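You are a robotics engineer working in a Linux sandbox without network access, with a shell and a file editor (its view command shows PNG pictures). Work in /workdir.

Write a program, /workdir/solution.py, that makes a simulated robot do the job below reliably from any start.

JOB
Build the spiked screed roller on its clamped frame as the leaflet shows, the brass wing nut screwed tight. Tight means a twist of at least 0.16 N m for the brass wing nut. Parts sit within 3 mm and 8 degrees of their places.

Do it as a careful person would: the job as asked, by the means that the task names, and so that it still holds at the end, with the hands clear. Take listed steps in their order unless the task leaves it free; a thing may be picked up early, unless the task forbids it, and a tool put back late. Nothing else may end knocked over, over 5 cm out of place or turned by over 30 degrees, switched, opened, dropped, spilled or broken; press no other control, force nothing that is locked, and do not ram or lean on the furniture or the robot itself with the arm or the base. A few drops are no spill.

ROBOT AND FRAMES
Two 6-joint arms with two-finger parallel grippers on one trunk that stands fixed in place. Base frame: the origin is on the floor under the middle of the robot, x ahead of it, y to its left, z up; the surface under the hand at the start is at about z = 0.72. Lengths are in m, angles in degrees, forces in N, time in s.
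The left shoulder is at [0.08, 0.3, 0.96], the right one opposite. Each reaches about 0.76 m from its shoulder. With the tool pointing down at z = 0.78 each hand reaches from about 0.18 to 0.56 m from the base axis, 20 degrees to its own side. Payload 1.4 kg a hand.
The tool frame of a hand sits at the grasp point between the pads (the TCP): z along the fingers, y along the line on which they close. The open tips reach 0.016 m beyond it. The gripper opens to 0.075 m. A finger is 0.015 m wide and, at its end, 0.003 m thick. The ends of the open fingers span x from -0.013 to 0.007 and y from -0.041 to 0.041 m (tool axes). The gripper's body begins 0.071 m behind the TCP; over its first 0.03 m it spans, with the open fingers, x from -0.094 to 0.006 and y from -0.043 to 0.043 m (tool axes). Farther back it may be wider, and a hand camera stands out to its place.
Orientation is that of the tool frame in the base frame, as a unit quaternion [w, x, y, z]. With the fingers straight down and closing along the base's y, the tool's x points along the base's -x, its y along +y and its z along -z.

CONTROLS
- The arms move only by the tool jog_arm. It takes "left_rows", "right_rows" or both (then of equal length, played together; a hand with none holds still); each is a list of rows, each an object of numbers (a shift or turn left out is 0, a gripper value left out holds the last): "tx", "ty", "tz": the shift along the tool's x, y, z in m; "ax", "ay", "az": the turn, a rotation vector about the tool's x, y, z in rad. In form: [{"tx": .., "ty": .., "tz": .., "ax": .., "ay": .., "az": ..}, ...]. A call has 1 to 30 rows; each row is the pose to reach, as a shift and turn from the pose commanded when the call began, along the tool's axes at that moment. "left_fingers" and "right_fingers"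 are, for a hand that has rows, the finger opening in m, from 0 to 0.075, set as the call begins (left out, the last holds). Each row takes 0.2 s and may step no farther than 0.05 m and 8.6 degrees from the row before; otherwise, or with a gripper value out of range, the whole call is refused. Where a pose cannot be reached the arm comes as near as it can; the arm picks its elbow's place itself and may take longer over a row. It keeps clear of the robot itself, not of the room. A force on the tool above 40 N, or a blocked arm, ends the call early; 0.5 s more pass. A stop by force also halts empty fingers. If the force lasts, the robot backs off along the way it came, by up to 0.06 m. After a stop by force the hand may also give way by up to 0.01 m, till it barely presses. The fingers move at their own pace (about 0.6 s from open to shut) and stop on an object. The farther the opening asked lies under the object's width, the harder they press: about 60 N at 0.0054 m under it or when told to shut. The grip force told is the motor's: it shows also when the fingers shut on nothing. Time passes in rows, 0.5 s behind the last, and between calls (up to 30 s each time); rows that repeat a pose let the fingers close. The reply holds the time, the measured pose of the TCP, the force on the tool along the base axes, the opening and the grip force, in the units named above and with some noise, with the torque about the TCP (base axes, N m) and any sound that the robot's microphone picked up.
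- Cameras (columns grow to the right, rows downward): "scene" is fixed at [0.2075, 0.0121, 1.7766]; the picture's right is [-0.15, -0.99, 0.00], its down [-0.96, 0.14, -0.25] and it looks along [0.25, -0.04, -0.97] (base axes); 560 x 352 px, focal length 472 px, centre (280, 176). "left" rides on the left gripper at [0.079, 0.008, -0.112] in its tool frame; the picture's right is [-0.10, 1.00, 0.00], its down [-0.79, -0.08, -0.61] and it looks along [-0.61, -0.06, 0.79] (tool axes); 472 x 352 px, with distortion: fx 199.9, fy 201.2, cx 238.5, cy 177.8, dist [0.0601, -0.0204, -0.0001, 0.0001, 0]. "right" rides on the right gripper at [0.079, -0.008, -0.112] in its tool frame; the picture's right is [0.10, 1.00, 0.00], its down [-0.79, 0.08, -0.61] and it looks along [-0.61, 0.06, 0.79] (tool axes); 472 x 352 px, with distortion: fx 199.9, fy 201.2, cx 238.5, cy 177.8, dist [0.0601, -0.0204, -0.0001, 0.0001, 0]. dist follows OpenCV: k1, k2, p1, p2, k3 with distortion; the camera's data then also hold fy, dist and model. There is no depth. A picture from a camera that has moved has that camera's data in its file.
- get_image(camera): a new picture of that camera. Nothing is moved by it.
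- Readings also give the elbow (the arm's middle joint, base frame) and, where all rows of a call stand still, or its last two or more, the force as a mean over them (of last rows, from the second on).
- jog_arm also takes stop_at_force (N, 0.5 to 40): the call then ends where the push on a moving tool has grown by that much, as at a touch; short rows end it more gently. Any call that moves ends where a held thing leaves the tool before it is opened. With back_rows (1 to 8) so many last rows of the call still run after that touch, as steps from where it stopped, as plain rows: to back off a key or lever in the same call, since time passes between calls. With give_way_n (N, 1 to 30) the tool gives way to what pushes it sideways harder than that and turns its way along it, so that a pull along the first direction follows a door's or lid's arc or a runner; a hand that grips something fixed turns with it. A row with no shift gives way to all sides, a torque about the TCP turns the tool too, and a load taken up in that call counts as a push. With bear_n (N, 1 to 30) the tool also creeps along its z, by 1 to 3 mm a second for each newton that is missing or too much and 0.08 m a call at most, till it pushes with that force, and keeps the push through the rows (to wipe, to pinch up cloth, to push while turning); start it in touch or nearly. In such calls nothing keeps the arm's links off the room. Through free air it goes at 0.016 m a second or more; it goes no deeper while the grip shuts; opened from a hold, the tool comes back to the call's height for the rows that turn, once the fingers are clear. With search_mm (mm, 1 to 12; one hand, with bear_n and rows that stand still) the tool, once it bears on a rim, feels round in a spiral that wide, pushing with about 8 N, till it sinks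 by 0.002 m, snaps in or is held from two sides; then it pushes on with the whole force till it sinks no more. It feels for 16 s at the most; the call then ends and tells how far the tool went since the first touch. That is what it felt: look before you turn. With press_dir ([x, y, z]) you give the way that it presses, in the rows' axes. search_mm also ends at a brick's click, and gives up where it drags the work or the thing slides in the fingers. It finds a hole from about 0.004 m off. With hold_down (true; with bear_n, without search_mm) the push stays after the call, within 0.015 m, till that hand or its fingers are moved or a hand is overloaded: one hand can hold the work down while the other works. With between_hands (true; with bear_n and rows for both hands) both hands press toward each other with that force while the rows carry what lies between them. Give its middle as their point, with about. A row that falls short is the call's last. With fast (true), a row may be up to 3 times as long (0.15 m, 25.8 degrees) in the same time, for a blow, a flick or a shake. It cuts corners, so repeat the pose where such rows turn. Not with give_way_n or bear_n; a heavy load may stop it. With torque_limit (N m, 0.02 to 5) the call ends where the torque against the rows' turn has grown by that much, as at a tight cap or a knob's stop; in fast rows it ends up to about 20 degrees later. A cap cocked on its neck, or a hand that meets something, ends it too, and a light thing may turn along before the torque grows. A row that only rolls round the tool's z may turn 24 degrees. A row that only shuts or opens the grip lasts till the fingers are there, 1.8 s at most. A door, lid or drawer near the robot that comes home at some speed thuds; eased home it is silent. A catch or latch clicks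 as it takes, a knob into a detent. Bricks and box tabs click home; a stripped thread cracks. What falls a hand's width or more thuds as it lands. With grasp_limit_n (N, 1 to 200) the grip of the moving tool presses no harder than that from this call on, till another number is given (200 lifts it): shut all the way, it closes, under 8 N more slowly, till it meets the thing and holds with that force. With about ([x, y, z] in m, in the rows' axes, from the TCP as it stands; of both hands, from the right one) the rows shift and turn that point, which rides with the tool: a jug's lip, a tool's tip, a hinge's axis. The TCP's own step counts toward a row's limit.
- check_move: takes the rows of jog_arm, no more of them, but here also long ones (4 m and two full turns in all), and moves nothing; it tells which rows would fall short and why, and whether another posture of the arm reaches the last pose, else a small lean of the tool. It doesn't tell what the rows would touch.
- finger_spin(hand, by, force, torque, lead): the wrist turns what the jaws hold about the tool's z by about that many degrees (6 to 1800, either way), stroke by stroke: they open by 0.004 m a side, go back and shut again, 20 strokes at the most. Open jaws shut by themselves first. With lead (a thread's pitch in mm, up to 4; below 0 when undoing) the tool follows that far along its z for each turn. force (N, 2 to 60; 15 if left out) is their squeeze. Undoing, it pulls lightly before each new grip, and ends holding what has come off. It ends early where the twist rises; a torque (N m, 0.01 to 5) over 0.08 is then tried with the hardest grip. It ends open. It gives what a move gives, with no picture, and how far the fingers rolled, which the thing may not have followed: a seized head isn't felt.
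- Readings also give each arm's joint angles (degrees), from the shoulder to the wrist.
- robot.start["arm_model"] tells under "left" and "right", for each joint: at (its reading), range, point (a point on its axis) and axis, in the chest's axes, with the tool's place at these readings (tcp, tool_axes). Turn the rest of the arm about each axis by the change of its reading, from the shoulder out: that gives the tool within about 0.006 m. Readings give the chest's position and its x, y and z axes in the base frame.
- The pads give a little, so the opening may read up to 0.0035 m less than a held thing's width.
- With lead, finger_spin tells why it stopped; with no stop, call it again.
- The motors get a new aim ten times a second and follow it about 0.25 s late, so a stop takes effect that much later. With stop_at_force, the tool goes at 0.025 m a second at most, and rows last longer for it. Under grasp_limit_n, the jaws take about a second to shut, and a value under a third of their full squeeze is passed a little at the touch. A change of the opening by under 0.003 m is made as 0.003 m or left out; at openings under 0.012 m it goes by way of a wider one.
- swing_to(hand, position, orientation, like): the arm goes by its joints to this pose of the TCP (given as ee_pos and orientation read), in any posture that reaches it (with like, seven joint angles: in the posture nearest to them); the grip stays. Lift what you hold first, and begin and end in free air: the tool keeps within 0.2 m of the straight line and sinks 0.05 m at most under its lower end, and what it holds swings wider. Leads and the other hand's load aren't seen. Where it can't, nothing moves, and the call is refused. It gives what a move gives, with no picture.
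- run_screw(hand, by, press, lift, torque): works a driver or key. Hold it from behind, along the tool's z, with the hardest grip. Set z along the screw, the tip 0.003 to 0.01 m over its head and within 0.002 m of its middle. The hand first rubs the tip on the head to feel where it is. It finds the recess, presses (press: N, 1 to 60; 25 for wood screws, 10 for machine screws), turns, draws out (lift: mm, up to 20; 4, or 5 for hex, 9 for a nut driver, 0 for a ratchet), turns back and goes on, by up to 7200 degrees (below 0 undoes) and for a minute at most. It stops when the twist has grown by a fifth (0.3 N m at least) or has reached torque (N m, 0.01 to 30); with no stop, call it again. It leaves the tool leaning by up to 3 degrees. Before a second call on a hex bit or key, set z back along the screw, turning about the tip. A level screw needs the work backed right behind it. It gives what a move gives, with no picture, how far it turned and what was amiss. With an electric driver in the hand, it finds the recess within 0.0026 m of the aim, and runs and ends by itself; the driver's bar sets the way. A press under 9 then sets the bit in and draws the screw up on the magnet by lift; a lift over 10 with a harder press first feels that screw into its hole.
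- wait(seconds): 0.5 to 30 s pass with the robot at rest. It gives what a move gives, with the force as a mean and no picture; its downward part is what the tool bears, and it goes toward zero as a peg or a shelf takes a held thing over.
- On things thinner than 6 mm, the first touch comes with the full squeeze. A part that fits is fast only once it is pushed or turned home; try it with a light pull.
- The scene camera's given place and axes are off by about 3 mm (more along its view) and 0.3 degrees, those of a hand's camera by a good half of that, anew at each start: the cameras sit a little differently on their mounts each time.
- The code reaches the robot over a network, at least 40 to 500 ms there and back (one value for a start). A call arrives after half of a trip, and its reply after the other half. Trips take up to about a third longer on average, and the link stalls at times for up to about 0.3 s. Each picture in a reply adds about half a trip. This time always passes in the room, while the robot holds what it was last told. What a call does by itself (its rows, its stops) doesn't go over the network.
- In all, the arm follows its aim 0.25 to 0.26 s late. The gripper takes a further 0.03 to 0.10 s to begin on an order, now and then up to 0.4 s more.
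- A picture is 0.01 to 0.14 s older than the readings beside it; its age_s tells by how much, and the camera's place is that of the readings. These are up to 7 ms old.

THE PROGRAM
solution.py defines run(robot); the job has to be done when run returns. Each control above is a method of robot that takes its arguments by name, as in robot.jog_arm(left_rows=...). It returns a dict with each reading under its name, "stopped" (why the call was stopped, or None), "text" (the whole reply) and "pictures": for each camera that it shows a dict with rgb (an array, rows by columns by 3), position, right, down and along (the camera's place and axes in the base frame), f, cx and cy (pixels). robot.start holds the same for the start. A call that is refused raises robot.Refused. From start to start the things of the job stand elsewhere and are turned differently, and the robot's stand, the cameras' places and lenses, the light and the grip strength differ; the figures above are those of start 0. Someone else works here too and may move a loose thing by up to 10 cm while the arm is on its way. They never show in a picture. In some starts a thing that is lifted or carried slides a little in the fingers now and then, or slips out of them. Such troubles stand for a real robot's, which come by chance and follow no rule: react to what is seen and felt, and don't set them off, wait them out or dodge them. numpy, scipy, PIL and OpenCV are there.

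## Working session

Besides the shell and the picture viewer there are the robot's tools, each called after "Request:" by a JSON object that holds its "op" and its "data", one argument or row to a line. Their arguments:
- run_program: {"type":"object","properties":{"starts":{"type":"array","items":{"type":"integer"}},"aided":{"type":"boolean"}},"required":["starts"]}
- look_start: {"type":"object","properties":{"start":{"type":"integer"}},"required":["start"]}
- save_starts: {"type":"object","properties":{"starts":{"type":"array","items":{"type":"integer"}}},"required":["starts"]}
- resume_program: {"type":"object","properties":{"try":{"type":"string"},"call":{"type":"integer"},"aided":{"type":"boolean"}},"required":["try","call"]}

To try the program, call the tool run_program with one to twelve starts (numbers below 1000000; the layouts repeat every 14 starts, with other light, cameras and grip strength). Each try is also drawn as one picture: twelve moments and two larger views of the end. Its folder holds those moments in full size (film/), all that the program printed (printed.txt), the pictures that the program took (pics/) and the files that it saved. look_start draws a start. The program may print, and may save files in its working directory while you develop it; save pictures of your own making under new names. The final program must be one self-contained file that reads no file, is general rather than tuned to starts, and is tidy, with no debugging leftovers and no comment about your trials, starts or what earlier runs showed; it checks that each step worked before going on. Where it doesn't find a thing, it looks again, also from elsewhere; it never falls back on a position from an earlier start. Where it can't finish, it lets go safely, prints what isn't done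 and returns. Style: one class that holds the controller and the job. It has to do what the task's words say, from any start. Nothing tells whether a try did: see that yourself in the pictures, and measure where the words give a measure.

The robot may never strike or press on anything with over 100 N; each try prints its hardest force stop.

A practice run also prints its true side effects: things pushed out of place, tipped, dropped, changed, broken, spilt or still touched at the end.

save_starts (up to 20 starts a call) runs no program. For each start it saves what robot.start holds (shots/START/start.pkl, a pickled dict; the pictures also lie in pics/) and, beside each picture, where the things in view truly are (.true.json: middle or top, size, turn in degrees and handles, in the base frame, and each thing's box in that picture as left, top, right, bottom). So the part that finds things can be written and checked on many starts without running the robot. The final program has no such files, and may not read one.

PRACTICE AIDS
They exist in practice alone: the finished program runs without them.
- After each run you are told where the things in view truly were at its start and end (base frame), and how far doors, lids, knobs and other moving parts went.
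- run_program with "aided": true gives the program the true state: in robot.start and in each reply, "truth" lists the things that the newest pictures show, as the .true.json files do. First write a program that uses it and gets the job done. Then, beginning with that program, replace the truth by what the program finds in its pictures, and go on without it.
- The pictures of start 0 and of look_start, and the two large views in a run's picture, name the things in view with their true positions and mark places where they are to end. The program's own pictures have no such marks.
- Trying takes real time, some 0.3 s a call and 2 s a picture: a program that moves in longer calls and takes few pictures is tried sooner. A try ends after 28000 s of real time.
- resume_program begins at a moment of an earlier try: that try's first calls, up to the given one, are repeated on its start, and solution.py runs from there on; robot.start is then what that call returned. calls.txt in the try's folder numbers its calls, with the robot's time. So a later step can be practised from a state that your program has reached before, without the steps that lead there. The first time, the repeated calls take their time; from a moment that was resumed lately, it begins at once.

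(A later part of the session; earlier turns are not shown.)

```bash
cd /workdir; cat src/a_base.py src/b_shapes.py
```

```text
"""Builds the spiked screed roller on its clamped frame and tightens the wing nut.

The arms are first calibrated against the parts on the table. Each part is then found by fitting
its outline to camera pictures, taken with a tilted hand, measured in the fingers and felt onto
the axle. Lengths are in m; angles are in rad unless they are written with DEG.
"""
import itertools
from types import SimpleNamespace as Record

import cv2
import numpy as np
from scipy import ndimage
from scipy.optimize import least_squares
from scipy.spatial.transform import Rotation

DEG = np.pi / 180
X, Y, Z = np.eye(3)
TABLE = 0.72
CHEST_FRONT = 0.115
HANDS = ("left", "right")
SIDE = {"left": 1, "right": -1}


# ---------------------------------------------------------------- geometry

def spin(axis, angle):
    """Rotation matrices about the x, y or z axis (0, 1, 2)."""
    angle = np.asarray(angle, float)
    i, j = (axis + 1) % 3, (axis + 2) % 3
    R = np.zeros(angle.shape + (3, 3))
    R[..., axis, axis] = 1
    R[..., i, i] = R[..., j, j] = np.cos(angle)
    R[..., j, i] = np.sin(angle)
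    R[..., i, j] = -R[..., j, i]
    return R


def turned(vector):
    return Rotation.from_rotvec(vector).as_matrix()


def turn_vector(R):
    return Rotation.from_matrix(R).as_rotvec()


def apply(R, v):
    return (R @ np.asarray(v, float)[..., None])[..., 0]


def back(R):
    return np.swapaxes(R, -1, -2)


def length(v):
    return np.linalg.norm(v, axis=-1)


def apart(a, b):
    """Distance as seen from above."""
    return length(np.asarray(a)[..., :2] - np.asarray(b)[..., :2])


def bearing(v):
    return np.arctan2(v[..., 1], v[..., 0])


def heading(yaw):
    return spin(2, yaw)[..., 0]


def wrap(angle, period=2 * np.pi):
    return (angle + period / 2) % period - period / 2


def at_height(p, z):
    return np.array([p[0], p[1], z])


def tool(yaw, tilt):
    """Tool axes with level jaws, the fingers pointing `tilt` from straight down toward `yaw`."""
    return spin(2, yaw) @ spin(1, np.pi - np.asarray(tilt))


def tool_yaw(R):
    return bearing(R[..., 1]) - np.pi / 2


def tool_tilt(R):
    return np.arctan2(-R[..., 2, 0], -R[..., 2, 2])


def between(start, end, step, turn_step=7 * DEG):
    """Poses on the straight way from one pose to another, without the first."""
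    (p, R), (p1, R1) = start, end
    w = turn_vector(R.T @ R1)
    n = int(max(length(p1 - p) / step, length(w) / turn_step)) + 1
    share = np.arange(1, n + 1)[:, None] / n
    return p + share * (p1 - p), R @ turned(share * w)


# ---------------------------------------------------------------- the arms

SHOULDER = {hand: np.array([0.06, 0.3 * SIDE[hand], 0.96]) for hand in HANDS}
JOINT_AXES = (2, 1, 1, 1, 0, 2)
LINKS = np.array([[0.02, 0, 0], [0, 0, 0.264], [-0.06, 0, 0.245], [0, 0, 0.074], [0, 0, 0], [0.044, 0, 0.1663]])
LOWEST = np.array([-148, -88, 14, -88, -88, -118]) * DEG
HIGHEST = np.array([148, 118, 175, 88, 88, 118]) * DEG
STIFFNESS = np.array([65, 65, 65, 8, 8, 10])

# An arm's errors: joint offsets, sag per N m, play, the mount's turn and shift, the camera's turn and shift.
ERROR_UNIT = np.repeat([DEG, DEG, DEG, DEG, 0.001, DEG, 0.001], [6, 6, 6, 3, 3, 3, 3])
ERROR_MEAN = ERROR_UNIT * np.r_[0, 0.6, 0, 0, 0, 0, 0, 0.04, 0.04, 0.33, 0.6, 0, 0, 0.03, 0, 0.08, 0.12, 0,
                                0.2, -1.0, 0, np.zeros(9)]
ERROR_SPREAD = ERROR_UNIT * np.r_[1.5, 1.5, 1.5, 4, 2, 2.5, 0, 0.05, 0.06, 0.2, 0.5, 0, 0, 0.04, 0.04, 0.15, 0.1, 0,
                                  0.5, 0.5, 0, 20, 8, 8, 0.2, 0.2, 0.2, 2, 2, 2]


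def forward(hand, q):
    """The tool's position and axes, and a point on and the direction of each joint's axis."""
    p, R = SHOULDER[hand] + np.zeros(q.shape[:-1] + (3,)), np.eye(3)
    points, axes = [], []
    for j, axis in enumerate(JOINT_AXES):
        R = R @ spin(axis, q[..., j])
        points.append(p)
        axes.append(R[..., axis])
        p = p + R @ LINKS[j]
    return p, R, np.stack(points, -2), np.stack(axes, -2)


def inverse(hand, p, R):
    """The joint angles of a pose, and how far the tightest joint is from its limit (below 0: out of reach)."""
    wrist = p - R @ LINKS[5] - SHOULDER[hand]
    swing = bearing(wrist)
    M = spin(2, -swing) @ R
    pitch = np.arctan2(M[..., 0, 2], M[..., 2, 2]) % (2 * np.pi)
    out = length(wrist[..., :2]) - LINKS[0, 0] - LINKS[3, 2] * np.sin(pitch)
    up = wrist[..., 2] - LINKS[3, 2] * np.cos(pitch)
    upper, fore = length(LINKS[1:3])
    cosine = (out ** 2 + up ** 2 - upper ** 2 - fore ** 2) / (2 * upper * fore)
    bend = np.arccos(np.clip(cosine, -1, 1))
    shoulder = np.arctan2(out, up) - np.arctan2(fore * np.sin(bend), upper + fore * np.cos(bend))
    elbow = bend + np.arctan2(-LINKS[2, 0], LINKS[2, 2])
    q = np.stack([swing, shoulder, elbow, pitch - shoulder - elbow, -np.arcsin(np.clip(M[..., 1, 2], -1, 1)),
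                  np.arctan2(M[..., 1, 0], M[..., 1, 1])], -1)
    margins = np.minimum(q - LOWEST, HIGHEST - q)
    margins[..., 2] = np.minimum(margins[..., 2], 3 * (0.995 - cosine))
    return q, margins.min(-1)


def joint_load(hand, q):
    """Roughly the torque of the arm's weight on each joint."""
    _, R, points, axes = forward(hand, q)
    masses = ((points[..., 1:3, :].mean(-2), 12, 1), (points[..., 2:4, :].mean(-2), 10, 2),
              (points[..., 4, :], 5, 3), (points[..., 4, :] + 0.06 * R[..., 2], 8, 5))
    return sum((np.cross(centre[..., None, :] - points, -weight * Z) * axes).sum(-1) * (np.arange(6) <= last)
               for centre, weight, last in masses)


def strained(hand, pose, point, force, twist=0.0):
    """Where to send the soft arm so that, if it is held at `pose`, it pushes on the point with just this force and twist."""
    p, R = pose
    _, _, points, axes = forward(hand, inverse(hand, p, R)[0])
    give = (np.cross(axes, point - points) @ force + twist * axes[:, 2]) / STIFFNESS
    return p + give @ np.cross(axes, p - points), turned(give @ axes) @ R


def corrected(hand, errors, q, p, R, load=None):
    """The true pose of something on the hand that is read as (p, R) at the joint angles q."""
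    load = joint_load(hand, q) if load is None else load
    p0, R0 = forward(hand, q)[:2]
    p1, R1 = forward(hand, q + errors[:6] + errors[6:12] * load + errors[12:18] * np.tanh(load / 0.05))[:2]
    mount = turned(errors[18:21])
    A = mount @ R1 @ back(R0)
    return SHOULDER[hand] + errors[21:24] + apply(mount, p1 - SHOULDER[hand]) + apply(A, p - p0), A @ R


def corrected_camera(hand, errors, q, p, R, load=None):
    if hand in HANDS:
        p, R = corrected(hand, errors, q, p, R, load)
    return p + R @ errors[27:30], R @ turned(errors[24:27])


# ---------------------------------------------------------------- cameras

def make_view(camera, picture, opening):
    """A picture with its lens, its camera's pose as read, and the joint angles behind that pose."""
    u, _, vt = np.linalg.svd(np.array([picture["right"], picture["down"], picture["along"]], float).T)
    p, R = np.array(picture["position"], float), u @ vt
    return Record(camera=camera, rgb=np.asarray(picture["rgb"]), read=(p, R), p=p, R=R, opening=opening,
                  focal=np.array([picture["f"], picture.get("fy") or picture["f"]]),
                  middle=np.array([picture["cx"], picture["cy"]]),
                  lens=np.array(picture.get("dist", np.zeros(5)), float))


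def through_lens(view, local):
    depth = np.maximum(local[..., 2], 0.01)
    x, y = local[..., 0] / depth, local[..., 1] / depth
    k1, k2, p1, p2, k3 = view.lens
    r2 = np.minimum(x * x + y * y, 2.6)
    gain = 1 + r2 * (k1 + r2 * (k2 + r2 * k3))
    return np.stack([x * gain + 2 * p1 * x * y + p2 * (r2 + 2 * x * x),
                     y * gain + 2 * p2 * x * y + p1 * (r2 + 2 * y * y)], -1) * view.focal + view.middle


def project(view, points):
    return through_lens(view, (points - view.p) @ view.R)


def on_level(view, pixels, z):
    """Where the lines of sight through the pixels meet the height z."""
    K = np.array([[view.focal[0], 0, view.middle[0]], [0, view.focal[1], view.middle[1]], [0, 0, 1]])
    flat = cv2.undistortPoints(np.reshape(pixels, (-1, 1, 2)).astype(float), K, view.lens)[:, 0]
    rays = np.c_[flat, np.ones(len(flat))] @ view.R.T
    return view.p + rays * (z - view.p[2]) / np.minimum(rays[:, 2:], -1e-3)


def sample(image, pixels):
    """The image's values at a two-dimensional array of pixel positions; zero outside it."""
    return cv2.remap(image, np.asarray(pixels, np.float32), None, cv2.INTER_LINEAR)


# Survey poses: swing about the shoulder, distance from it, height, tilt, aim to the side, roll.
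SURVEY = ((-30, 0.25, 1.10, 35, -35, -35), (-30, 0.35, 1.02, 50, 0, -35), (-30, 0.45, 1.02, 50, -35, -35),
          (-30, 0.44, 1.02, 22, -35, -35), (-20, 0.33, 1.02, 12, 0, 0), (0, 0.44, 1.02, 22, 35, -35),
          (0, 0.35, 1.02, 35, 0, 35), (0, 0.44, 1.02, 22, -35, 35), (20, 0.33, 1.02, 12, 0, 0),
          (30, 0.45, 1.02, 35, 0, 35), (30, 0.45, 1.02, 50, 35, 35), (30, 0.35, 1.02, 35, 0, 0),
          (30, 0.25, 1.02, 50, 35, 35), (30, 0.25, 1.10, 35, 0, 35))


# ---------------------------------------------------------------- shapes

def circle(radius, z, count=28, start=0.0, span=None):
    angles = start + (np.arange(count) * 2 * np.pi / count if span is None else np.linspace(0, span, count))
    return radius * heading(angles) + z * Z


def cylinder(radius, bottom, top, count=28, start=0.0):
    return np.vstack([circle(radius, z, count, start) for z in (bottom, top)])


def hexagon(across_flats, z):
    return circle(across_flats / np.sqrt(3), z, 6, 30 * DEG)


def box(xs, ys, zs):
    return np.array(list(itertools.product(xs, ys, zs)), float)


def lying(piece, z):
    """A piece made along z, laid along x at the height z."""
    return piece[:, [2, 0, 1]] + z * Z


def ring_pieces():
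    wedge = np.vstack([circle(0.018, z, 6, -30 * DEG, 60 * DEG) for z in (0, 0.016)]
                      + [hexagon(across, z)[[0, 5]] for across, z in
                         ((0.0232, 0), (0.0208, 0.002), (0.0208, 0.014), (0.0232, 0.016))])
    spike = np.vstack([circle(0.002, 0.017, 6), circle(0.0006, 0.029, 6)])
    return ([wedge @ spin(2, a).T for a in np.arange(6) * 60 * DEG]
            + [lying(spike, z) @ spin(2, a).T for z in (0.004, 0.012) for a in np.arange(18) * 20 * DEG])


def solid(*groups, tint=0):
    """A shape made of groups of convex pieces; the outline of each group shows in a picture."""
    return [Record(pieces=pieces, tint=tint) for pieces in groups]


def washer(radius, height):
    return solid([cylinder(radius, 0, height)], [circle(radius, height)], [circle(0.0045, height, 16)])


def nut_pieces():
    oval = (circle(1, 0, 16) * [0.0114, 0.0058, 0]) @ spin(2, 57 * DEG).T + [0.012, 0.0107, 0]
    wing = np.vstack([oval + side * 0.0015 * Z for side in (-1, 1)])[:, [0, 2, 1]]
    return [cylinder(0.008, 0, 0.0105), wing, wing * [-1, 1, 1]]


def finger(opening, side):
    """Points on a finger in tool axes. It is a wedge, flat toward the camera and thickest on that side."""
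    z = np.array([0.016, 0.006, -0.004, -0.014, -0.024, -0.033, -0.041, -0.049, -0.061])[:, None]
    edge, thin, thick = (np.interp(-z, (-0.016, 0.024, 0.04, 0.049), values) for values in
                         ((-0.012, -0.049, -0.071, -0.094), (0.003, 0.01, 0.014, 0.015), (0.003, 0.02, 0.026, 0.028)))
    share = np.linspace(0, 1, 5)
    return np.vstack([np.dstack(np.broadcast_arrays(edge + share * (0.005 - edge), side * (opening / 2 + y), z)).reshape(-1, 3)
                      for y in (0, thin + share * (thick - thin))])


# A part's origin is the middle of its foot. The frame's is on the table under the axle, with x toward the handle.
AXLE_TIP, AXLE_SHOULDER, BLOCK_HEIGHT, LEAFLET_LEAN = 0.215, 0.042, 0.014, 30 * DEG
HEIGHT = {"ring": 0.016, "disc": 0.012, "collar": 0.010, "core": 0.128, "nut": 0.021}
TIP, CORE_TOP = TABLE + AXLE_TIP, TABLE + AXLE_SHOULDER + HEIGHT["disc"] + HEIGHT["core"]
SHAPES = {
    "ring": solid(ring_pieces(), tint=1) + solid([hexagon(0.0215, HEIGHT["ring"])]),
    "disc": washer(0.02, HEIGHT["disc"]),
    "collar": washer(0.009, HEIGHT["collar"]),
    "core": solid([np.vstack([hexagon(0.02, 0), hexagon(0.02, HEIGHT["core"])])], [hexagon(0.02, HEIGHT["core"])],
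                  [circle(0.0045, HEIGHT["core"], 16)]),
    "nut": solid(nut_pieces(), tint=2) + solid(nut_pieces()),
    "frame": solid([box((-0.02, 0.08), (-0.04, 0.04), (0.006,))], [cylinder(0.004, AXLE_SHOULDER, AXLE_TIP, 16)],
                   [cylinder(0.004, 0.04, 0.1, 16) + 0.068 * X], [lying(cylinder(0.013, 0.1, 0.21, 16), 0.114)]),
}


# ---------------------------------------------------------------- fitting shapes to pictures

def blueness(rgb):
    level = np.log(rgb.astype(np.float32) + 10)
    return level[..., 2] - level[..., 0]


def brassiness(rgb):
    """Yellow, or the white of its glare."""
    return (rgb[..., 1].astype(np.float32) - 195).clip(0) / 85 - blueness(rgb)


def edge_field(rgb, blur, tint, zoom=1):
    """At each pixel a vector for the edge there, of length 0 to 1.

    With a tint (1: blue, 2: brass) it points away from that colour. Otherwise it has no sign, so its angle is doubled.
    """
    image = (blueness, brassiness)[tint - 1](rgb) if tint else np.log(rgb.astype(np.float32) + 25)
    image = cv2.GaussianBlur(cv2.resize(image, None, fx=zoom, fy=zoom, interpolation=cv2.INTER_CUBIC), (0, 0), blur * zoom)
    scale = zoom * np.hypot(blur, 0.8) / 8
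    gx, gy = cv2.Sobel(image, -1, 1, 0, scale=scale), cv2.Sobel(image, -1, 0, 1, scale=scale)
    if tint:
        return -np.dstack([gx, gy]) / (np.hypot(gx, gy) + 0.15)[..., None]
    size = np.sqrt((gx * gx + gy * gy).mean(-1))
    return np.dstack([(gx * gx - gy * gy).mean(-1), 2 * (gx * gy).mean(-1)]) / (size * (size + 0.07) + 1e-6)[..., None]


def paint(mask, pixels):
    cv2.fillConvexPoly(mask, cv2.convexHull(np.round(pixels * 16).astype(np.int32)), 1, cv2.LINE_8, 4)


def clear_pixels(view):
    """1 where the picture is not covered by its own gripper or by the robot's chest."""
    rows, columns = view.rgb.shape[:2]
    coarse = np.dstack(np.meshgrid(np.arange(2, columns, 4), np.arange(2, rows, 4)))
    chest = False
    for z in (0.88, 0.92, 0.96):
        if view.p[2] > z:
            x, y, _ = on_level(view, coarse, z).T
            chest = chest | (x < CHEST_FRONT) & (abs(y) < 0.36)
    covered = cv2.resize((np.zeros(len(coarse.reshape(-1, 2)), np.uint8) | chest).reshape(coarse.shape[:2]), (columns, rows))
    if view.camera in HANDS:
        p, R = forward(view.camera, view.q)[:2]
        for piece in (finger(view.opening, 1), finger(view.opening, -1), box((-0.1, 0.006), (-0.05, 0.05), (-0.06, -0.09))):
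            paint(covered, through_lens(view, (piece @ R.T + p - view.read[0]) @ view.read[1]))
    covered[[0, -1]] = covered[:, [0, -1]] = 1
    return 1 - cv2.dilate(covered, np.ones((7, 7), np.uint8)).astype(np.float32)


def outline(view, pieces, p, R, most=200):
    """Points on the outline of a group of pieces in this view, and the outward direction at each."""
    images = [project(view, piece @ R.T + p).clip(-300, 900) for piece in pieces]
    hulls = [cv2.convexHull(image.astype(np.float32), returnPoints=False)[:, 0] for image in images]
    a, b = (np.vstack([piece[np.roll(hull, k)] for piece, hull in zip(pieces, hulls)]) for k in (0, -1))
    ends = np.cumsum(length(project(view, a @ R.T + p) - project(view, b @ R.T + p)).clip(0.2, 600))
    share = np.interp(np.arange(0.1, ends[-1]), np.r_[0, ends], np.arange(len(ends) + 1))
    edge = share.astype(int)
    points = a[edge] + (share - edge)[:, None] * (b - a)[edge]
    pixels = project(view, points @ R.T + p)
    along = project(view, (points + 0.01 * (b - a)[edge]) @ R.T + p) - pixels
    outward = along[:, ::-1] * [1, -1] / (length(along)[:, None] + 1e-12)
    outer = np.arange(len(points))
    if len(pieces) > 1:
        corner = np.vstack(images).min(0) - 2
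        union = np.zeros(((np.vstack(images).max(0) - corner + 2) * 4).astype(int)[::-1], np.uint8)
        for image in images:
            paint(union, (image - corner) * 4)
        outer = outer[sample(union, (pixels + 0.5 * outward - corner)[None, :30000] * 4)[0] == 0]
    chosen = outer[np.linspace(0, len(outer) - 1, min(most, len(outer))).astype(int)]
    return points[chosen], outward[chosen]


def matcher(view, shape, p, R, blur, reach):
    """For poses near (p, R), a function that tells how well the shape's outlines lie on the picture's edges.

    Also gives the share of the outlines that is in sight.
    """
    tints = sorted({group.tint for group in shape})
    points, wanted = [], []
    for group in shape:
        on, outward = outline(view, group.pieces, p, R)
        vectors = np.zeros((len(on), len(tints), 2))
        vectors[:, tints.index(group.tint)] = heading(bearing(outward) * (1 if group.tint else 2))[:, :2]
        points.append(on)
        wanted.append(vectors / np.sqrt(max(len(on), 1)))
    points, wanted = np.vstack(points), np.vstack(wanted)
    pixels = project(view, points @ R.T + p)
    seen = sample(view.clear, pixels[None])[0] > 0.5
    if seen.sum() < 8:
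        return None, 0.0
    points, pixels, wanted = points[seen], pixels[seen], wanted[seen].ravel() / length(wanted[seen]).sum()
    margin = 3 * blur + 3 + reach * view.focal[0] / length(p - view.p)
    low, high = (pixels.min(0) - margin).clip(0).astype(int), (pixels.max(0) + margin).astype(int)
    field = np.dstack([edge_field(view.rgb[low[1]:high[1], low[0]:high[0]], blur, tint, 2) for tint in tints])

    def match(ps, Rs):
        local = points @ back(view.R.T @ Rs) + ((ps - view.p) @ view.R)[:, None]
        return sample(field, (through_lens(view, local) - low) * 2 + 0.5).reshape(len(ps), -1) @ wanted

    return match, seen.mean()


def freedom(shifts, turns=(), lever=(0, 0, 0)):
    """The ways in which a fit may change a pose; each vector is as long as the change that is to be expected.

    `lever` leads from the point that the turns are about to the shape's origin.
    """
    return np.array([np.r_[v, 0, 0, 0] for v in shifts] + [np.r_[np.cross(v, lever), v] for v in turns])


def fit(views, shape, p, R, ways, blurs=(1.3, 0.5), stiffness=0.003):
    """The pose near (p, R) at which the shape best fits the views, with a score from 0 to 1."""
    chance = np.random.default_rng(0)
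    mean, scatter = np.zeros(len(ways)), np.eye(len(ways))
    best = Record(p=p, R=R, score=0.0, seen=0.0)
    reach = 2.5 * length(ways[:, :3]).max() + 0.06 * length(ways[:, 3:]).max()
    for blur in blurs:
        matchers = [m for m in (matcher(view, shape, best.p, best.R, blur, reach) for view in views) if m[0]]
        if not matchers:
            break
        weights = np.array([seen for _, seen in matchers])
        for _ in range(5):
            trials = mean + chance.standard_normal((40 * len(ways), len(ways))) @ np.linalg.cholesky(scatter).T
            trials[0] = mean
            changes = trials @ ways
            ps, Rs = p + changes[:, :3], turned(changes[:, 3:]) @ R
            scores = weights @ [match(ps, Rs) for match, _ in matchers] / weights.sum()
            leaders = trials[np.argsort(stiffness * (trials ** 2).sum(1) - scores)[:5 * len(ways)]]
            mean, scatter = leaders.mean(0), 0.1 * scatter + 1.2 * np.atleast_2d(np.cov(leaders.T))
        change = mean @ ways
        best = Record(p=p + change[:3], R=turned(change[3:]) @ R, score=scores.max(), seen=weights.max())
        scatter = 4 * scatter + 0.01 * np.eye(len(ways))
    return best
```

```bash
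cd /workdir; cat src/b_spots.py src/b_ways.py
```

```text
# ---------------------------------------------------------------- finding things on the table

CELL = 0.002
GRID = np.dstack(np.meshgrid(np.arange(0.04, 0.86, CELL), np.arange(-0.7, 0.7, CELL), [0.0], indexing="ij")).astype(np.float32)


def from_above(view, z):
    """The picture laid onto the level z as a map, and how finely it shows each cell (0: not at all)."""
    local = ((GRID + z * Z - view.p) @ view.R).astype(np.float32)
    pixels = through_lens(view, local)
    distance = length(local)
    fineness = view.focal[0] / distance * np.sqrt(max(view.p[2] - z, 0) / distance) / 500
    return sample(view.rgb, pixels), sample(view.clear, pixels) * (local[..., 2] > 0.4 * distance) * np.minimum(fineness, 1.5)


def above_usual(image, rgb):
    """How far a colour measure exceeds its usual value, which is that of the bare table."""
    return (image - np.median(image[rgb[..., 1] > 0][::17])).clip(0) * (rgb[..., 1] > 0)


def band(inner, outer):
    """A filter that takes the mean over a circular band, and the direction of each of its cells."""
    offsets = np.dstack(np.meshgrid(*[np.arange(-int(outer / CELL) - 1, int(outer / CELL) + 2) * CELL] * 2, indexing="ij"))
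    kernel = np.clip(np.minimum(length(offsets) - inner, outer - length(offsets)) / CELL + 0.5, 0, 1)
    return (kernel / kernel.sum()).astype(np.float32), bearing(offsets).astype(np.float32)


def standing_out(image, size):
    """What rises above its surroundings and is smaller than `size`."""
    return cv2.morphologyEx(image, cv2.MORPH_TOPHAT, np.ones((int(size / CELL) | 1,) * 2, np.uint8))


def roundness(rgb, radius):
    """How well the edges around each cell follow a circle."""
    kernel, angles = band(radius - CELL / 2, radius + CELL / 2)
    field = edge_field(rgb, 0.6, 0)
    return cv2.filter2D(field[..., 1], -1, kernel * np.sin(2 * angles)) - cv2.filter2D(field[..., 0], -1, kernel * np.cos(2 * angles))


def ring_cue(rgb):
    return cv2.filter2D(standing_out(cv2.blur(above_usual(blueness(rgb), rgb), (3, 3)), 0.08).clip(0, 0.8), -1, band(0.008, 0.024)[0])


def nut_cue(rgb):
    """Brass, or its glare, in a small patch with bare table around it."""
    level = np.log(rgb.astype(np.float32) + 10)
    brass = above_usual(np.minimum(level[..., 0], level[..., 1] + 0.05) - level[..., 2], rgb).clip(0, 0.8)
    bright, dark = (above_usual(sign * level[..., 1], rgb) for sign in (1, -1))
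    patch = np.maximum(standing_out(brass, 0.024), 0.5 * standing_out(bright, 0.024))
    around = 0.8 * brass + 0.25 * (bright + dark).clip(0, 0.4)
    return cv2.filter2D(patch, -1, band(-1, 0.017)[0]) - cv2.filter2D(around, -1, band(0.025, 0.031)[0])


def handle_cue(rgb):
    level = np.log(rgb.astype(np.float32) + 10)
    return (level[..., 0] - level[..., 1] - 0.15).clip(0, 0.5)


# For each kind: the height above the table at which it shows best, and how it shows.
CUES = {
    "ring": (0.010, ring_cue),
    "disc": (0.012, lambda rgb: roundness(rgb, 0.02) + 0.5 * roundness(rgb, 0.0045)),
    "collar": (0.010, lambda rgb: roundness(rgb, 0.009) + 0.5 * roundness(rgb, 0.0045)),
    "core": (BLOCK_HEIGHT + HEIGHT["core"], lambda rgb: roundness(rgb, 0.0105) + roundness(rgb, 0.0045)),
    "nut": (0.008, nut_cue),
    "frame": (0.114, handle_cue),
}


def evidence(views, kind):
    """A map of how strongly the views agree that a thing of this kind is at each cell."""
    height, cue = CUES[kind]
    total, weights = np.zeros(GRID.shape[:2], np.float32), 0.3
    for view in views:
        rgb, weight = from_above(view, TABLE + height)
        if weight.any():
            weight = cv2.erode(weight, np.ones((9, 9), np.uint8)) ** 2
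            total, weights = total + weight * cue(rgb), weights + weight
    return total / weights


def peaks(field, most, least):
    """The table positions of a map's highest summits."""
    summits = (field >= cv2.dilate(field, np.ones((15, 15), np.uint8))) & (field > least)
    return GRID[summits][np.argsort(-field[summits])[:most]] + TABLE * Z


def nearest_views(views, p, most):
    """The views that show the place p most finely."""
    def fineness(view):
        around = project(view, p + circle(0.015, 0.008, 6))
        in_front = (p - view.p) @ view.R[:, 2] > 0.4 * length(p - view.p)
        return in_front * sample(view.clear, around[None]).mean() ** 2 * view.focal[0] / length(p - view.p)
    ranked = sorted(((fineness(view), i) for i, view in enumerate(views)), reverse=True)
    return [views[i] for value, i in ranked[:most] if value > 150]


def fit_turning(views, shape, p, rests, spread, tries=2):
    """Fits a shape whose turn about the vertical is unknown, starting from the most promising of these axes."""
    starts = []
    for rest in rests:
        R = rest.R
        matchers = [m for m, _ in (matcher(view, shape, p + rest.offset, R, 0.9, 2 * spread) for view in views) if m]
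        ps = p + rest.offset + spread * box(np.linspace(-1.5, 1.5, 7), np.linspace(-1.5, 1.5, 7), (0,))
        scores = sum((match(ps, np.broadcast_to(R, (len(ps), 3, 3))) for match in matchers), np.zeros(len(ps)))
        starts.append((scores.max(), ps[scores.argmax()], R))
    starts.sort(key=lambda start: -start[0])
    ways = freedom([0.5 * spread * X, 0.5 * spread * Y], [5 * DEG * Z])
    return max((fit(views, shape, p, R, ways, (0.9, 0.5)) for _, p, R in starts[:tries]), key=lambda found: found.score)


def resting(kind, tilt, yaws, roll=0, floor=0.0):
    """The axes of a part that rests with this tilt, and the way from its middle on the table to its origin."""
    rests = []
    for R in spin(2, np.array(yaws) * DEG) @ spin(0, tilt * DEG) @ spin(2, roll * DEG):
        points = np.vstack(SHAPES[kind][0].pieces) @ R.T
        rests.append(Record(R=R, offset=at_height(-R[:, 2] * HEIGHT[kind] / 2, floor - points[:, 2].min())))
    return rests


# For each kind, the ways in which it may rest on the table.
RESTS = {"ring": resting("ring", 0, range(0, 60, 5)), "disc": resting("disc", 0, [0]), "collar": resting("collar", 0, [0]),
         "core": resting("core", 0, range(0, 60, 10), floor=BLOCK_HEIGHT),
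         "nut": sum((resting("nut", tilt, range(0, 360 if tilt else 180, 15), roll)
                     for tilt, roll in ((0, 0), (90, 0), (90, -17), (90, 17), (120, 0))), [])}


LEAST_SCORE = {"ring": 0.2, "disc": 0.35, "collar": 0.38, "core": 0.36, "nut": 0.26}
HELD_SCORE = {"ring": 0.33, "disc": 0.5, "collar": 0.5, "core": 0.42, "nut": 0.4}
SEATED_SCORE = {"disc": 0.25, "collar": 0.3, "core": 0.25, "nut": 0.3}
LEAST_LIKENESS = {"ring": 0.05, "disc": 0.14, "collar": 0.08, "core": 0.09, "nut": 0.025}


def find(views, kind, most, allowed=1.0):
    """The places in the views that look most like things of this kind, the likeliest first."""
    found = []
    field = evidence(views, kind) * allowed
    for p in peaks(field, most, 0.05):
        found.append(fit_turning(nearest_views(views, p, 4), SHAPES[kind], p, RESTS[kind], 0.002))
        found[-1].kind = kind
        found[-1].likeness = found[-1].score * field[tuple(np.round((p - GRID[0, 0])[:2] / CELL).astype(int))]
    return sorted(found, key=lambda thing: -thing.likeness)


def find_frame(views):
    """The frame, found by its red handle."""
    field = evidence(views, "frame")
    offsets = np.dstack(np.meshgrid(*[np.arange(-40, 41) * CELL] * 2, [0], indexing="ij"))
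    starts = []
    for R in spin(2, np.arange(0, 180, 5) * DEG):
        along, across, _ = np.moveaxis(abs(offsets @ R), -1, 0)
        bar, around = (along < 0.056) & (across < 0.012), (along < 0.072) & (across < 0.03)
        response = cv2.filter2D(field, -1, (2 * bar / bar.sum() - around / around.sum()).astype(np.float32))
        starts.append((response.max(), peaks(response, 1, -1)[0], R))
    _, handle, R = max(starts, key=lambda start: start[0])
    found = []
    for R in (R, R @ spin(2, np.pi)):
        p = handle - 0.155 * R[:, 0]
        near = nearest_views(views, p + 0.1 * Z, 12)
        for spread, blurs in ((0.005, (3, 1.5)), (0.0015, (1.0, 0.5))):
            frame = fit(near, SHAPES["frame"], p, R, freedom([spread * X, spread * Y], [6 * spread * Z]), blurs)
            p, R = frame.p, frame.R
        found.append(frame)
    return max(found, key=lambda frame: frame.score)


def find_leaflet(views, frame):
    """The middle of the lower edge of the leaflet that leans behind the frame."""
    near = nearest_views(views, frame.p + 0.25 * frame.R[:, 0], 12)
    ways = freedom([0.008 * frame.R[:, 0]], [6 * DEG * Z])
    edge = max((fit(near, solid([box((0,), (-0.12, 0.06), (0,))]), frame.p + ahead * frame.R[:, 0], frame.R, ways, (2, 1))
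                for ahead in (0.23, 0.25, 0.27)), key=lambda found: found.score)
    sides = solid(*([box((0,), (y,), (0, 0.12)) @ spin(1, LEAFLET_LEAN).T] for y in (-0.215, 0.215)))
    ways = freedom([0.012 * edge.R[:, 1]])
    return max((fit(near, sides, edge.p + aside * edge.R[:, 1], edge.R, ways, (2,)) for aside in np.arange(-0.18, 0.2, 0.03)),
               key=lambda found: found.score)


# ---------------------------------------------------------------- calibration

def adjust(errors, marks, sightings, softness):
    """Bundle adjustment: the errors and landmarks that best explain the sightings (view, landmark, pixel)."""
    spreads = {camera: ERROR_SPREAD if camera in HANDS else np.r_[np.zeros(24), [0.3 * DEG] * 3, 0.003, 0.003, 0.005]
               for camera in errors}
    means = {camera: ERROR_MEAN * (camera in HANDS) for camera in errors}
    sets = {}
    for camera in errors:
        own = [s for s in sightings if s[0].camera == camera]
        if own:
            views, indices, pixels = zip(*own)
            q = np.array([view.q for view in views])
            sets[camera] = Record(lens=views[0], q=q, indices=list(indices), pixels=np.array(pixels),
                                  p=np.array([view.read[0] for view in views]), R=np.array([view.read[1] for view in views]),
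                                  load=joint_load(camera, q) if camera in HANDS else None)

    def unpack(x):
        found = {camera: means[camera] + spreads[camera] * e for camera, e in zip(errors, x[:90].reshape(3, 30))}
        return found, marks + np.c_[x[90:].reshape(-1, 2) * 0.02, np.zeros(len(marks))]

    def residuals(x):
        found, points = unpack(x)
        out = [x]
        for camera, s in sets.items():
            p, R = corrected_camera(camera, found[camera], s.q, s.p, s.R, s.load)
            miss = (through_lens(s.lens, apply(back(R), points[s.indices] - p)) - s.pixels) / softness
            size = (miss ** 2).sum(-1, keepdims=True) / 4 + 1e-9
            out.append((miss * np.sqrt(np.log1p(size) / size)).ravel())
        return np.concatenate(out)

    start = [(errors[camera] - means[camera]) / np.maximum(spreads[camera], 1e-9) for camera in errors]
    return unpack(least_squares(residuals, np.r_[np.ravel(start), np.zeros(2 * len(marks))], ftol=1e-4, max_nfev=15).x)


def sighting(view, shape, p, R, spread):
    """Where a known thing's origin shows in one view, or None if it does not show well."""
    ray = (p - view.p) / length(p - view.p)
    across = np.cross(ray, view.R[:, 1])
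    across *= spread / length(across)
    found = fit([view], shape, p, R, freedom([across, np.cross(ray, across)]))
    return project(view, found.p) if found.seen > 0.85 and found.score > 0.1 else None


# ---------------------------------------------------------------- keeping clear

def hand_balls(hand, opening):
    """Balls (x, y, z, radius) in tool axes that stand for the fingers, palm, wrist and camera."""
    balls = [(*point, 0) for side in (-1, 1) for point in finger(opening, side)]
    balls += [(x, y, -0.07, 0.009) for x in np.linspace(-0.087, -0.003, 6) for y in np.linspace(-0.036, 0.036, 5)]
    balls += [(-0.08, 0, -0.088, 0.019)] + [(-0.044, 0, z, 0.031) for z in (-0.1, -0.12, -0.14, -0.16, -0.18)]
    balls += [(x, 0, -0.121, 0.009) for x in (0, 0.02, 0.04, 0.06)] + [(0.084, 0.008 * SIDE[hand], -0.119, 0.016)]
    return np.array(balls)


def arm_balls(hand, q):
    """The centres of balls that stand for the forearm and the wrist's motors."""
    _, _, points, axes = forward(hand, q)
    elbow, wrist, bend = (points[:, j, None] for j in (2, 3, 4))
    return np.hstack([wrist + np.linspace(0, 0.7, 7)[:, None] * (elbow - wrist), (wrist + bend) / 2,
                      bend - np.array([[0], [0.03], [0.055]]) * axes[:, 4, None]])


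def box_distance(points, low, high):
    outside = np.maximum(low - points, points - high)
    return length(outside.clip(0)) + outside.max(-1).clip(None, 0)


RADIUS = {"ring": 0.029, "disc": 0.02, "collar": 0.009, "core": 0.012, "nut": 0.02}


def upright(thing):
    return thing.R[2, 2] > 0.9


def middle_of(thing):
    return thing.p + thing.R[:, 2] * HEIGHT[thing.kind] / 2


def posts_of(thing):
    """Upright cylinders (x, y, radius, bottom, top) that enclose a loose part."""
    radius, height = RADIUS[thing.kind], HEIGHT[thing.kind]
    if upright(thing):
        return [(*thing.p[:2], radius, TABLE, thing.p[2] + height)]
    return [(*(thing.p + s * thing.R[:, 2])[:2], radius, TABLE, TABLE + 2 * min(radius, thing.p[2] - TABLE))
            for s in np.linspace(0.3 * min(height, 0.02), height - 0.3 * min(height, 0.02), 2 + int(height / 0.02))]


def posts_of_frame(frame):
    """Upright cylinders that enclose the plate, the clamp, the riser and the handle."""
    along = [(0.005, 0.045, 0, 0.006), (0.055, 0.045, 0, 0.006), (0.035, 0.026, 0, 0.028), (0.068, 0.005, 0, 0.112),
             (0.078, 0.006, 0.1, 0.118), (0.09, 0.006, 0.108, 0.119)]
    along += [(x, 0.013, 0.101, 0.127) for x in np.linspace(0.105, 0.203, 9)]
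    return [(*(frame.p + x * frame.R[:, 0])[:2], radius, TABLE + bottom, TABLE + top) for x, radius, bottom, top in along]


def post_distance(points, posts):
    across = np.hypot(points[..., :1] - posts[:, 0], points[..., 1:2] - posts[:, 1]) - posts[:, 2]
    up = np.maximum(posts[:, 3] - points[..., 2:], points[..., 2:] - posts[:, 4])
    return (np.hypot(across.clip(0), up.clip(0)) + np.maximum(across, up).clip(None, 0)).min(-1)


def strain(room):
    """What it costs to use poses with this much room; infinite where they cannot be used."""
    cost = (((0.025 - room.things) / 0.012).clip(0) ** 2 + ((15 * DEG - room.joints) / (8 * DEG)).clip(0) ** 2
            + ((0.025 - room.body) / 0.012).clip(0) ** 2)
    return np.where((room.things > 0.002) & (room.joints > 3 * DEG) & (room.body > -0.035), cost, np.inf)


# ---------------------------------------------------------------- ways to grip

FINGER_CORNERS = np.array([[-0.012, 0, 0.016], [0.005, 0, 0.016]])
WIDTH = {"ring": 0.0565, "disc": 0.038, "collar": 0.0166, "core": 0.019, "nut": 0.002}
WING_SPAN, WING_LEVEL, HUB_WIDTH, HUB_HEIGHT, CORE_GRIP = 0.0384, 0.0168, 0.0147, 0.0105, 0.08
KEYED = ("core", "ring", "nut")
TILTS = np.array([50, 45, 40, 35, 30, 20, 10, 0, -5, -10, -20, -25]) * DEG


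def gripping(point, R, floor):
    """Where tools with these axes stand when their fingertips are around the point and just clear of the floor."""
    pad = np.clip(-0.0035 + tool_tilt(R) / (25 * DEG) * 0.006, -0.0095, 0.0025)[..., None] * X + 0.016 * Z
    p = point - apply(R, pad)
    p[..., 2] = max(floor + 0.002, point[2] - 0.0065) - (R[..., 2, :] @ FINGER_CORNERS.T).min(-1)
    return p


def leaned(R, share=1.0):
    """The tool's axes with the far edge of what it holds raised."""
    return R @ spin(1, -share * 10 * DEG)


def around_hub(foot, R):
    """Where tools with these axes stand when the lowest corner of their fingers is beside the foot of a nut's hub."""
    return foot + 0.001 * heading(tool_yaw(R)) + 0.0022 * Z - R @ FINGER_CORNERS[1]


def stroke(foot, tilt, start, end):
    """The poses of a tool that circles the nut from one yaw to another."""
    R = tool(np.linspace(start, end, int(abs(end - start) / (6.5 * DEG)) + 2), tilt)
    return list(zip(around_hub(foot, R), R))


def turned_over(thing):
    return Record(kind=thing.kind, p=thing.p + thing.R[:, 2] * HEIGHT[thing.kind], R=thing.R @ spin(0, np.pi))


def grip_styles(thing):
    """The ways to grip a thing, each with the tool's yaws for it and what it is good for.

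    "fit": it can go straight onto the axle; "raise": it can be stood up; "shift": it can only be moved.
    A short grip stays behind the middle of a part that is hard to get at. A deep one has the fingertips on the table.
    """
    kind, around = thing.kind, np.arange(0, 360, 10) * DEG

    def style(use, yaws, point, width, span=0.0, part=thing, short=0.0, deep=False, cost=0.0, tilts=(-90, 90)):
        low, high = tilts
        return Record(use=use, yaws=np.ravel(yaws), tilts=TILTS[(TILTS > low * DEG) & (TILTS < high * DEG)], point=point,
                      width=width, span=span or width, part=part, short=short, deep=deep, cost=cost)

    if upright(thing):
        own = bearing(thing.R[:, 0])
        if kind == "core":
            return [style("fit", own + (np.arange(30, 390, 60) + askew) * DEG, thing.p + CORE_GRIP * Z, WIDTH[kind], cost=abs(askew) / 4)
                    for askew in (0, -12, 12)]
        if kind == "nut":
            return [*(style("fit", yaw, thing.p + 0.015 * (Z - heading(yaw)), WIDTH[kind], 0.012, tilts=(24, 46))
                      for yaw in (own, own + np.pi)),
                    style("shift", [own, own + np.pi], thing.p, HUB_WIDTH),
                    style("shift", [own - np.pi / 2, own + np.pi / 2], thing.p + 0.5 * WING_LEVEL * Z, WING_SPAN)]
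        return [style("fit", around, thing.p, WIDTH[kind]),
                style("shift", [around, around + 5 * DEG], thing.p, WIDTH[kind], short=0.6 * HEIGHT[kind])]
    if kind == "nut":
        own = bearing(thing.R[:, 2])
        tips = thing.p + WING_LEVEL * thing.R[:, 2]
        beside = own + np.add.outer([-90, 90], [-8, 0, 8]) * DEG
        styles = [style("shift", beside, thing.p + HUB_HEIGHT / 2 * thing.R[:, 2], HUB_HEIGHT, 0.03),
                  style("shift", [own, own + np.pi], tips, WING_SPAN, deep=True, cost=2, tilts=(-15, 15))]
        if abs(thing.R[2, 2]) < 0.2:
            styles += [style("raise", own, tips, WING_SPAN, deep=True, cost=cost, tilts=(tilt - 1, tilt + 1))
                       for tilt, cost in ((-10, 0), (-5, 1), (-20, 3), (-25, 6))]
        return styles
    styles = []
    for part in (thing, turned_over(thing)):
        point = part.p + part.R[:, 2] * (CORE_GRIP if kind == "core" else HEIGHT[kind] / 2)
        styles += [style(use, bearing(part.R[:, 2]), point, WIDTH[kind], part=part, tilts=(-90, -15 if use == "raise" else 90))
                   for use in ("fit" if kind == "core" else "raise", "shift")]
    return styles


def in_hand(thing, p, R):
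    """A thing's pose in the axes of a tool at (p, R)."""
    return Record(kind=thing.kind, p=R.T @ (thing.p - p), R=R.T @ thing.R)


def in_room(held, p, R):
    return Record(kind=held.kind, p=p + R @ held.p, R=R @ held.R)


def landed(thing):
    """How a part that is let go just above the table comes to rest."""
    axis = thing.R[:, 2]
    if axis[2] > 0.72:
        return Record(kind=thing.kind, p=at_height(thing.p, TABLE), R=spin(2, bearing(thing.R[:, 0])))
    rest = resting(thing.kind, 90, [bearing(axis) / DEG + 90])[0]
    return Record(kind=thing.kind, p=at_height(middle_of(thing), TABLE) + rest.offset, R=rest.R)


def effort(start, end):
    """A measure of how long the move from one pose to another is."""
    cosine = ((start[1] * end[1]).sum((-1, -2)) - 1) / 2
    return 2 * length(end[0] - start[0]) + 0.3 * np.arccos(np.clip(cosine, -1, 1))
```

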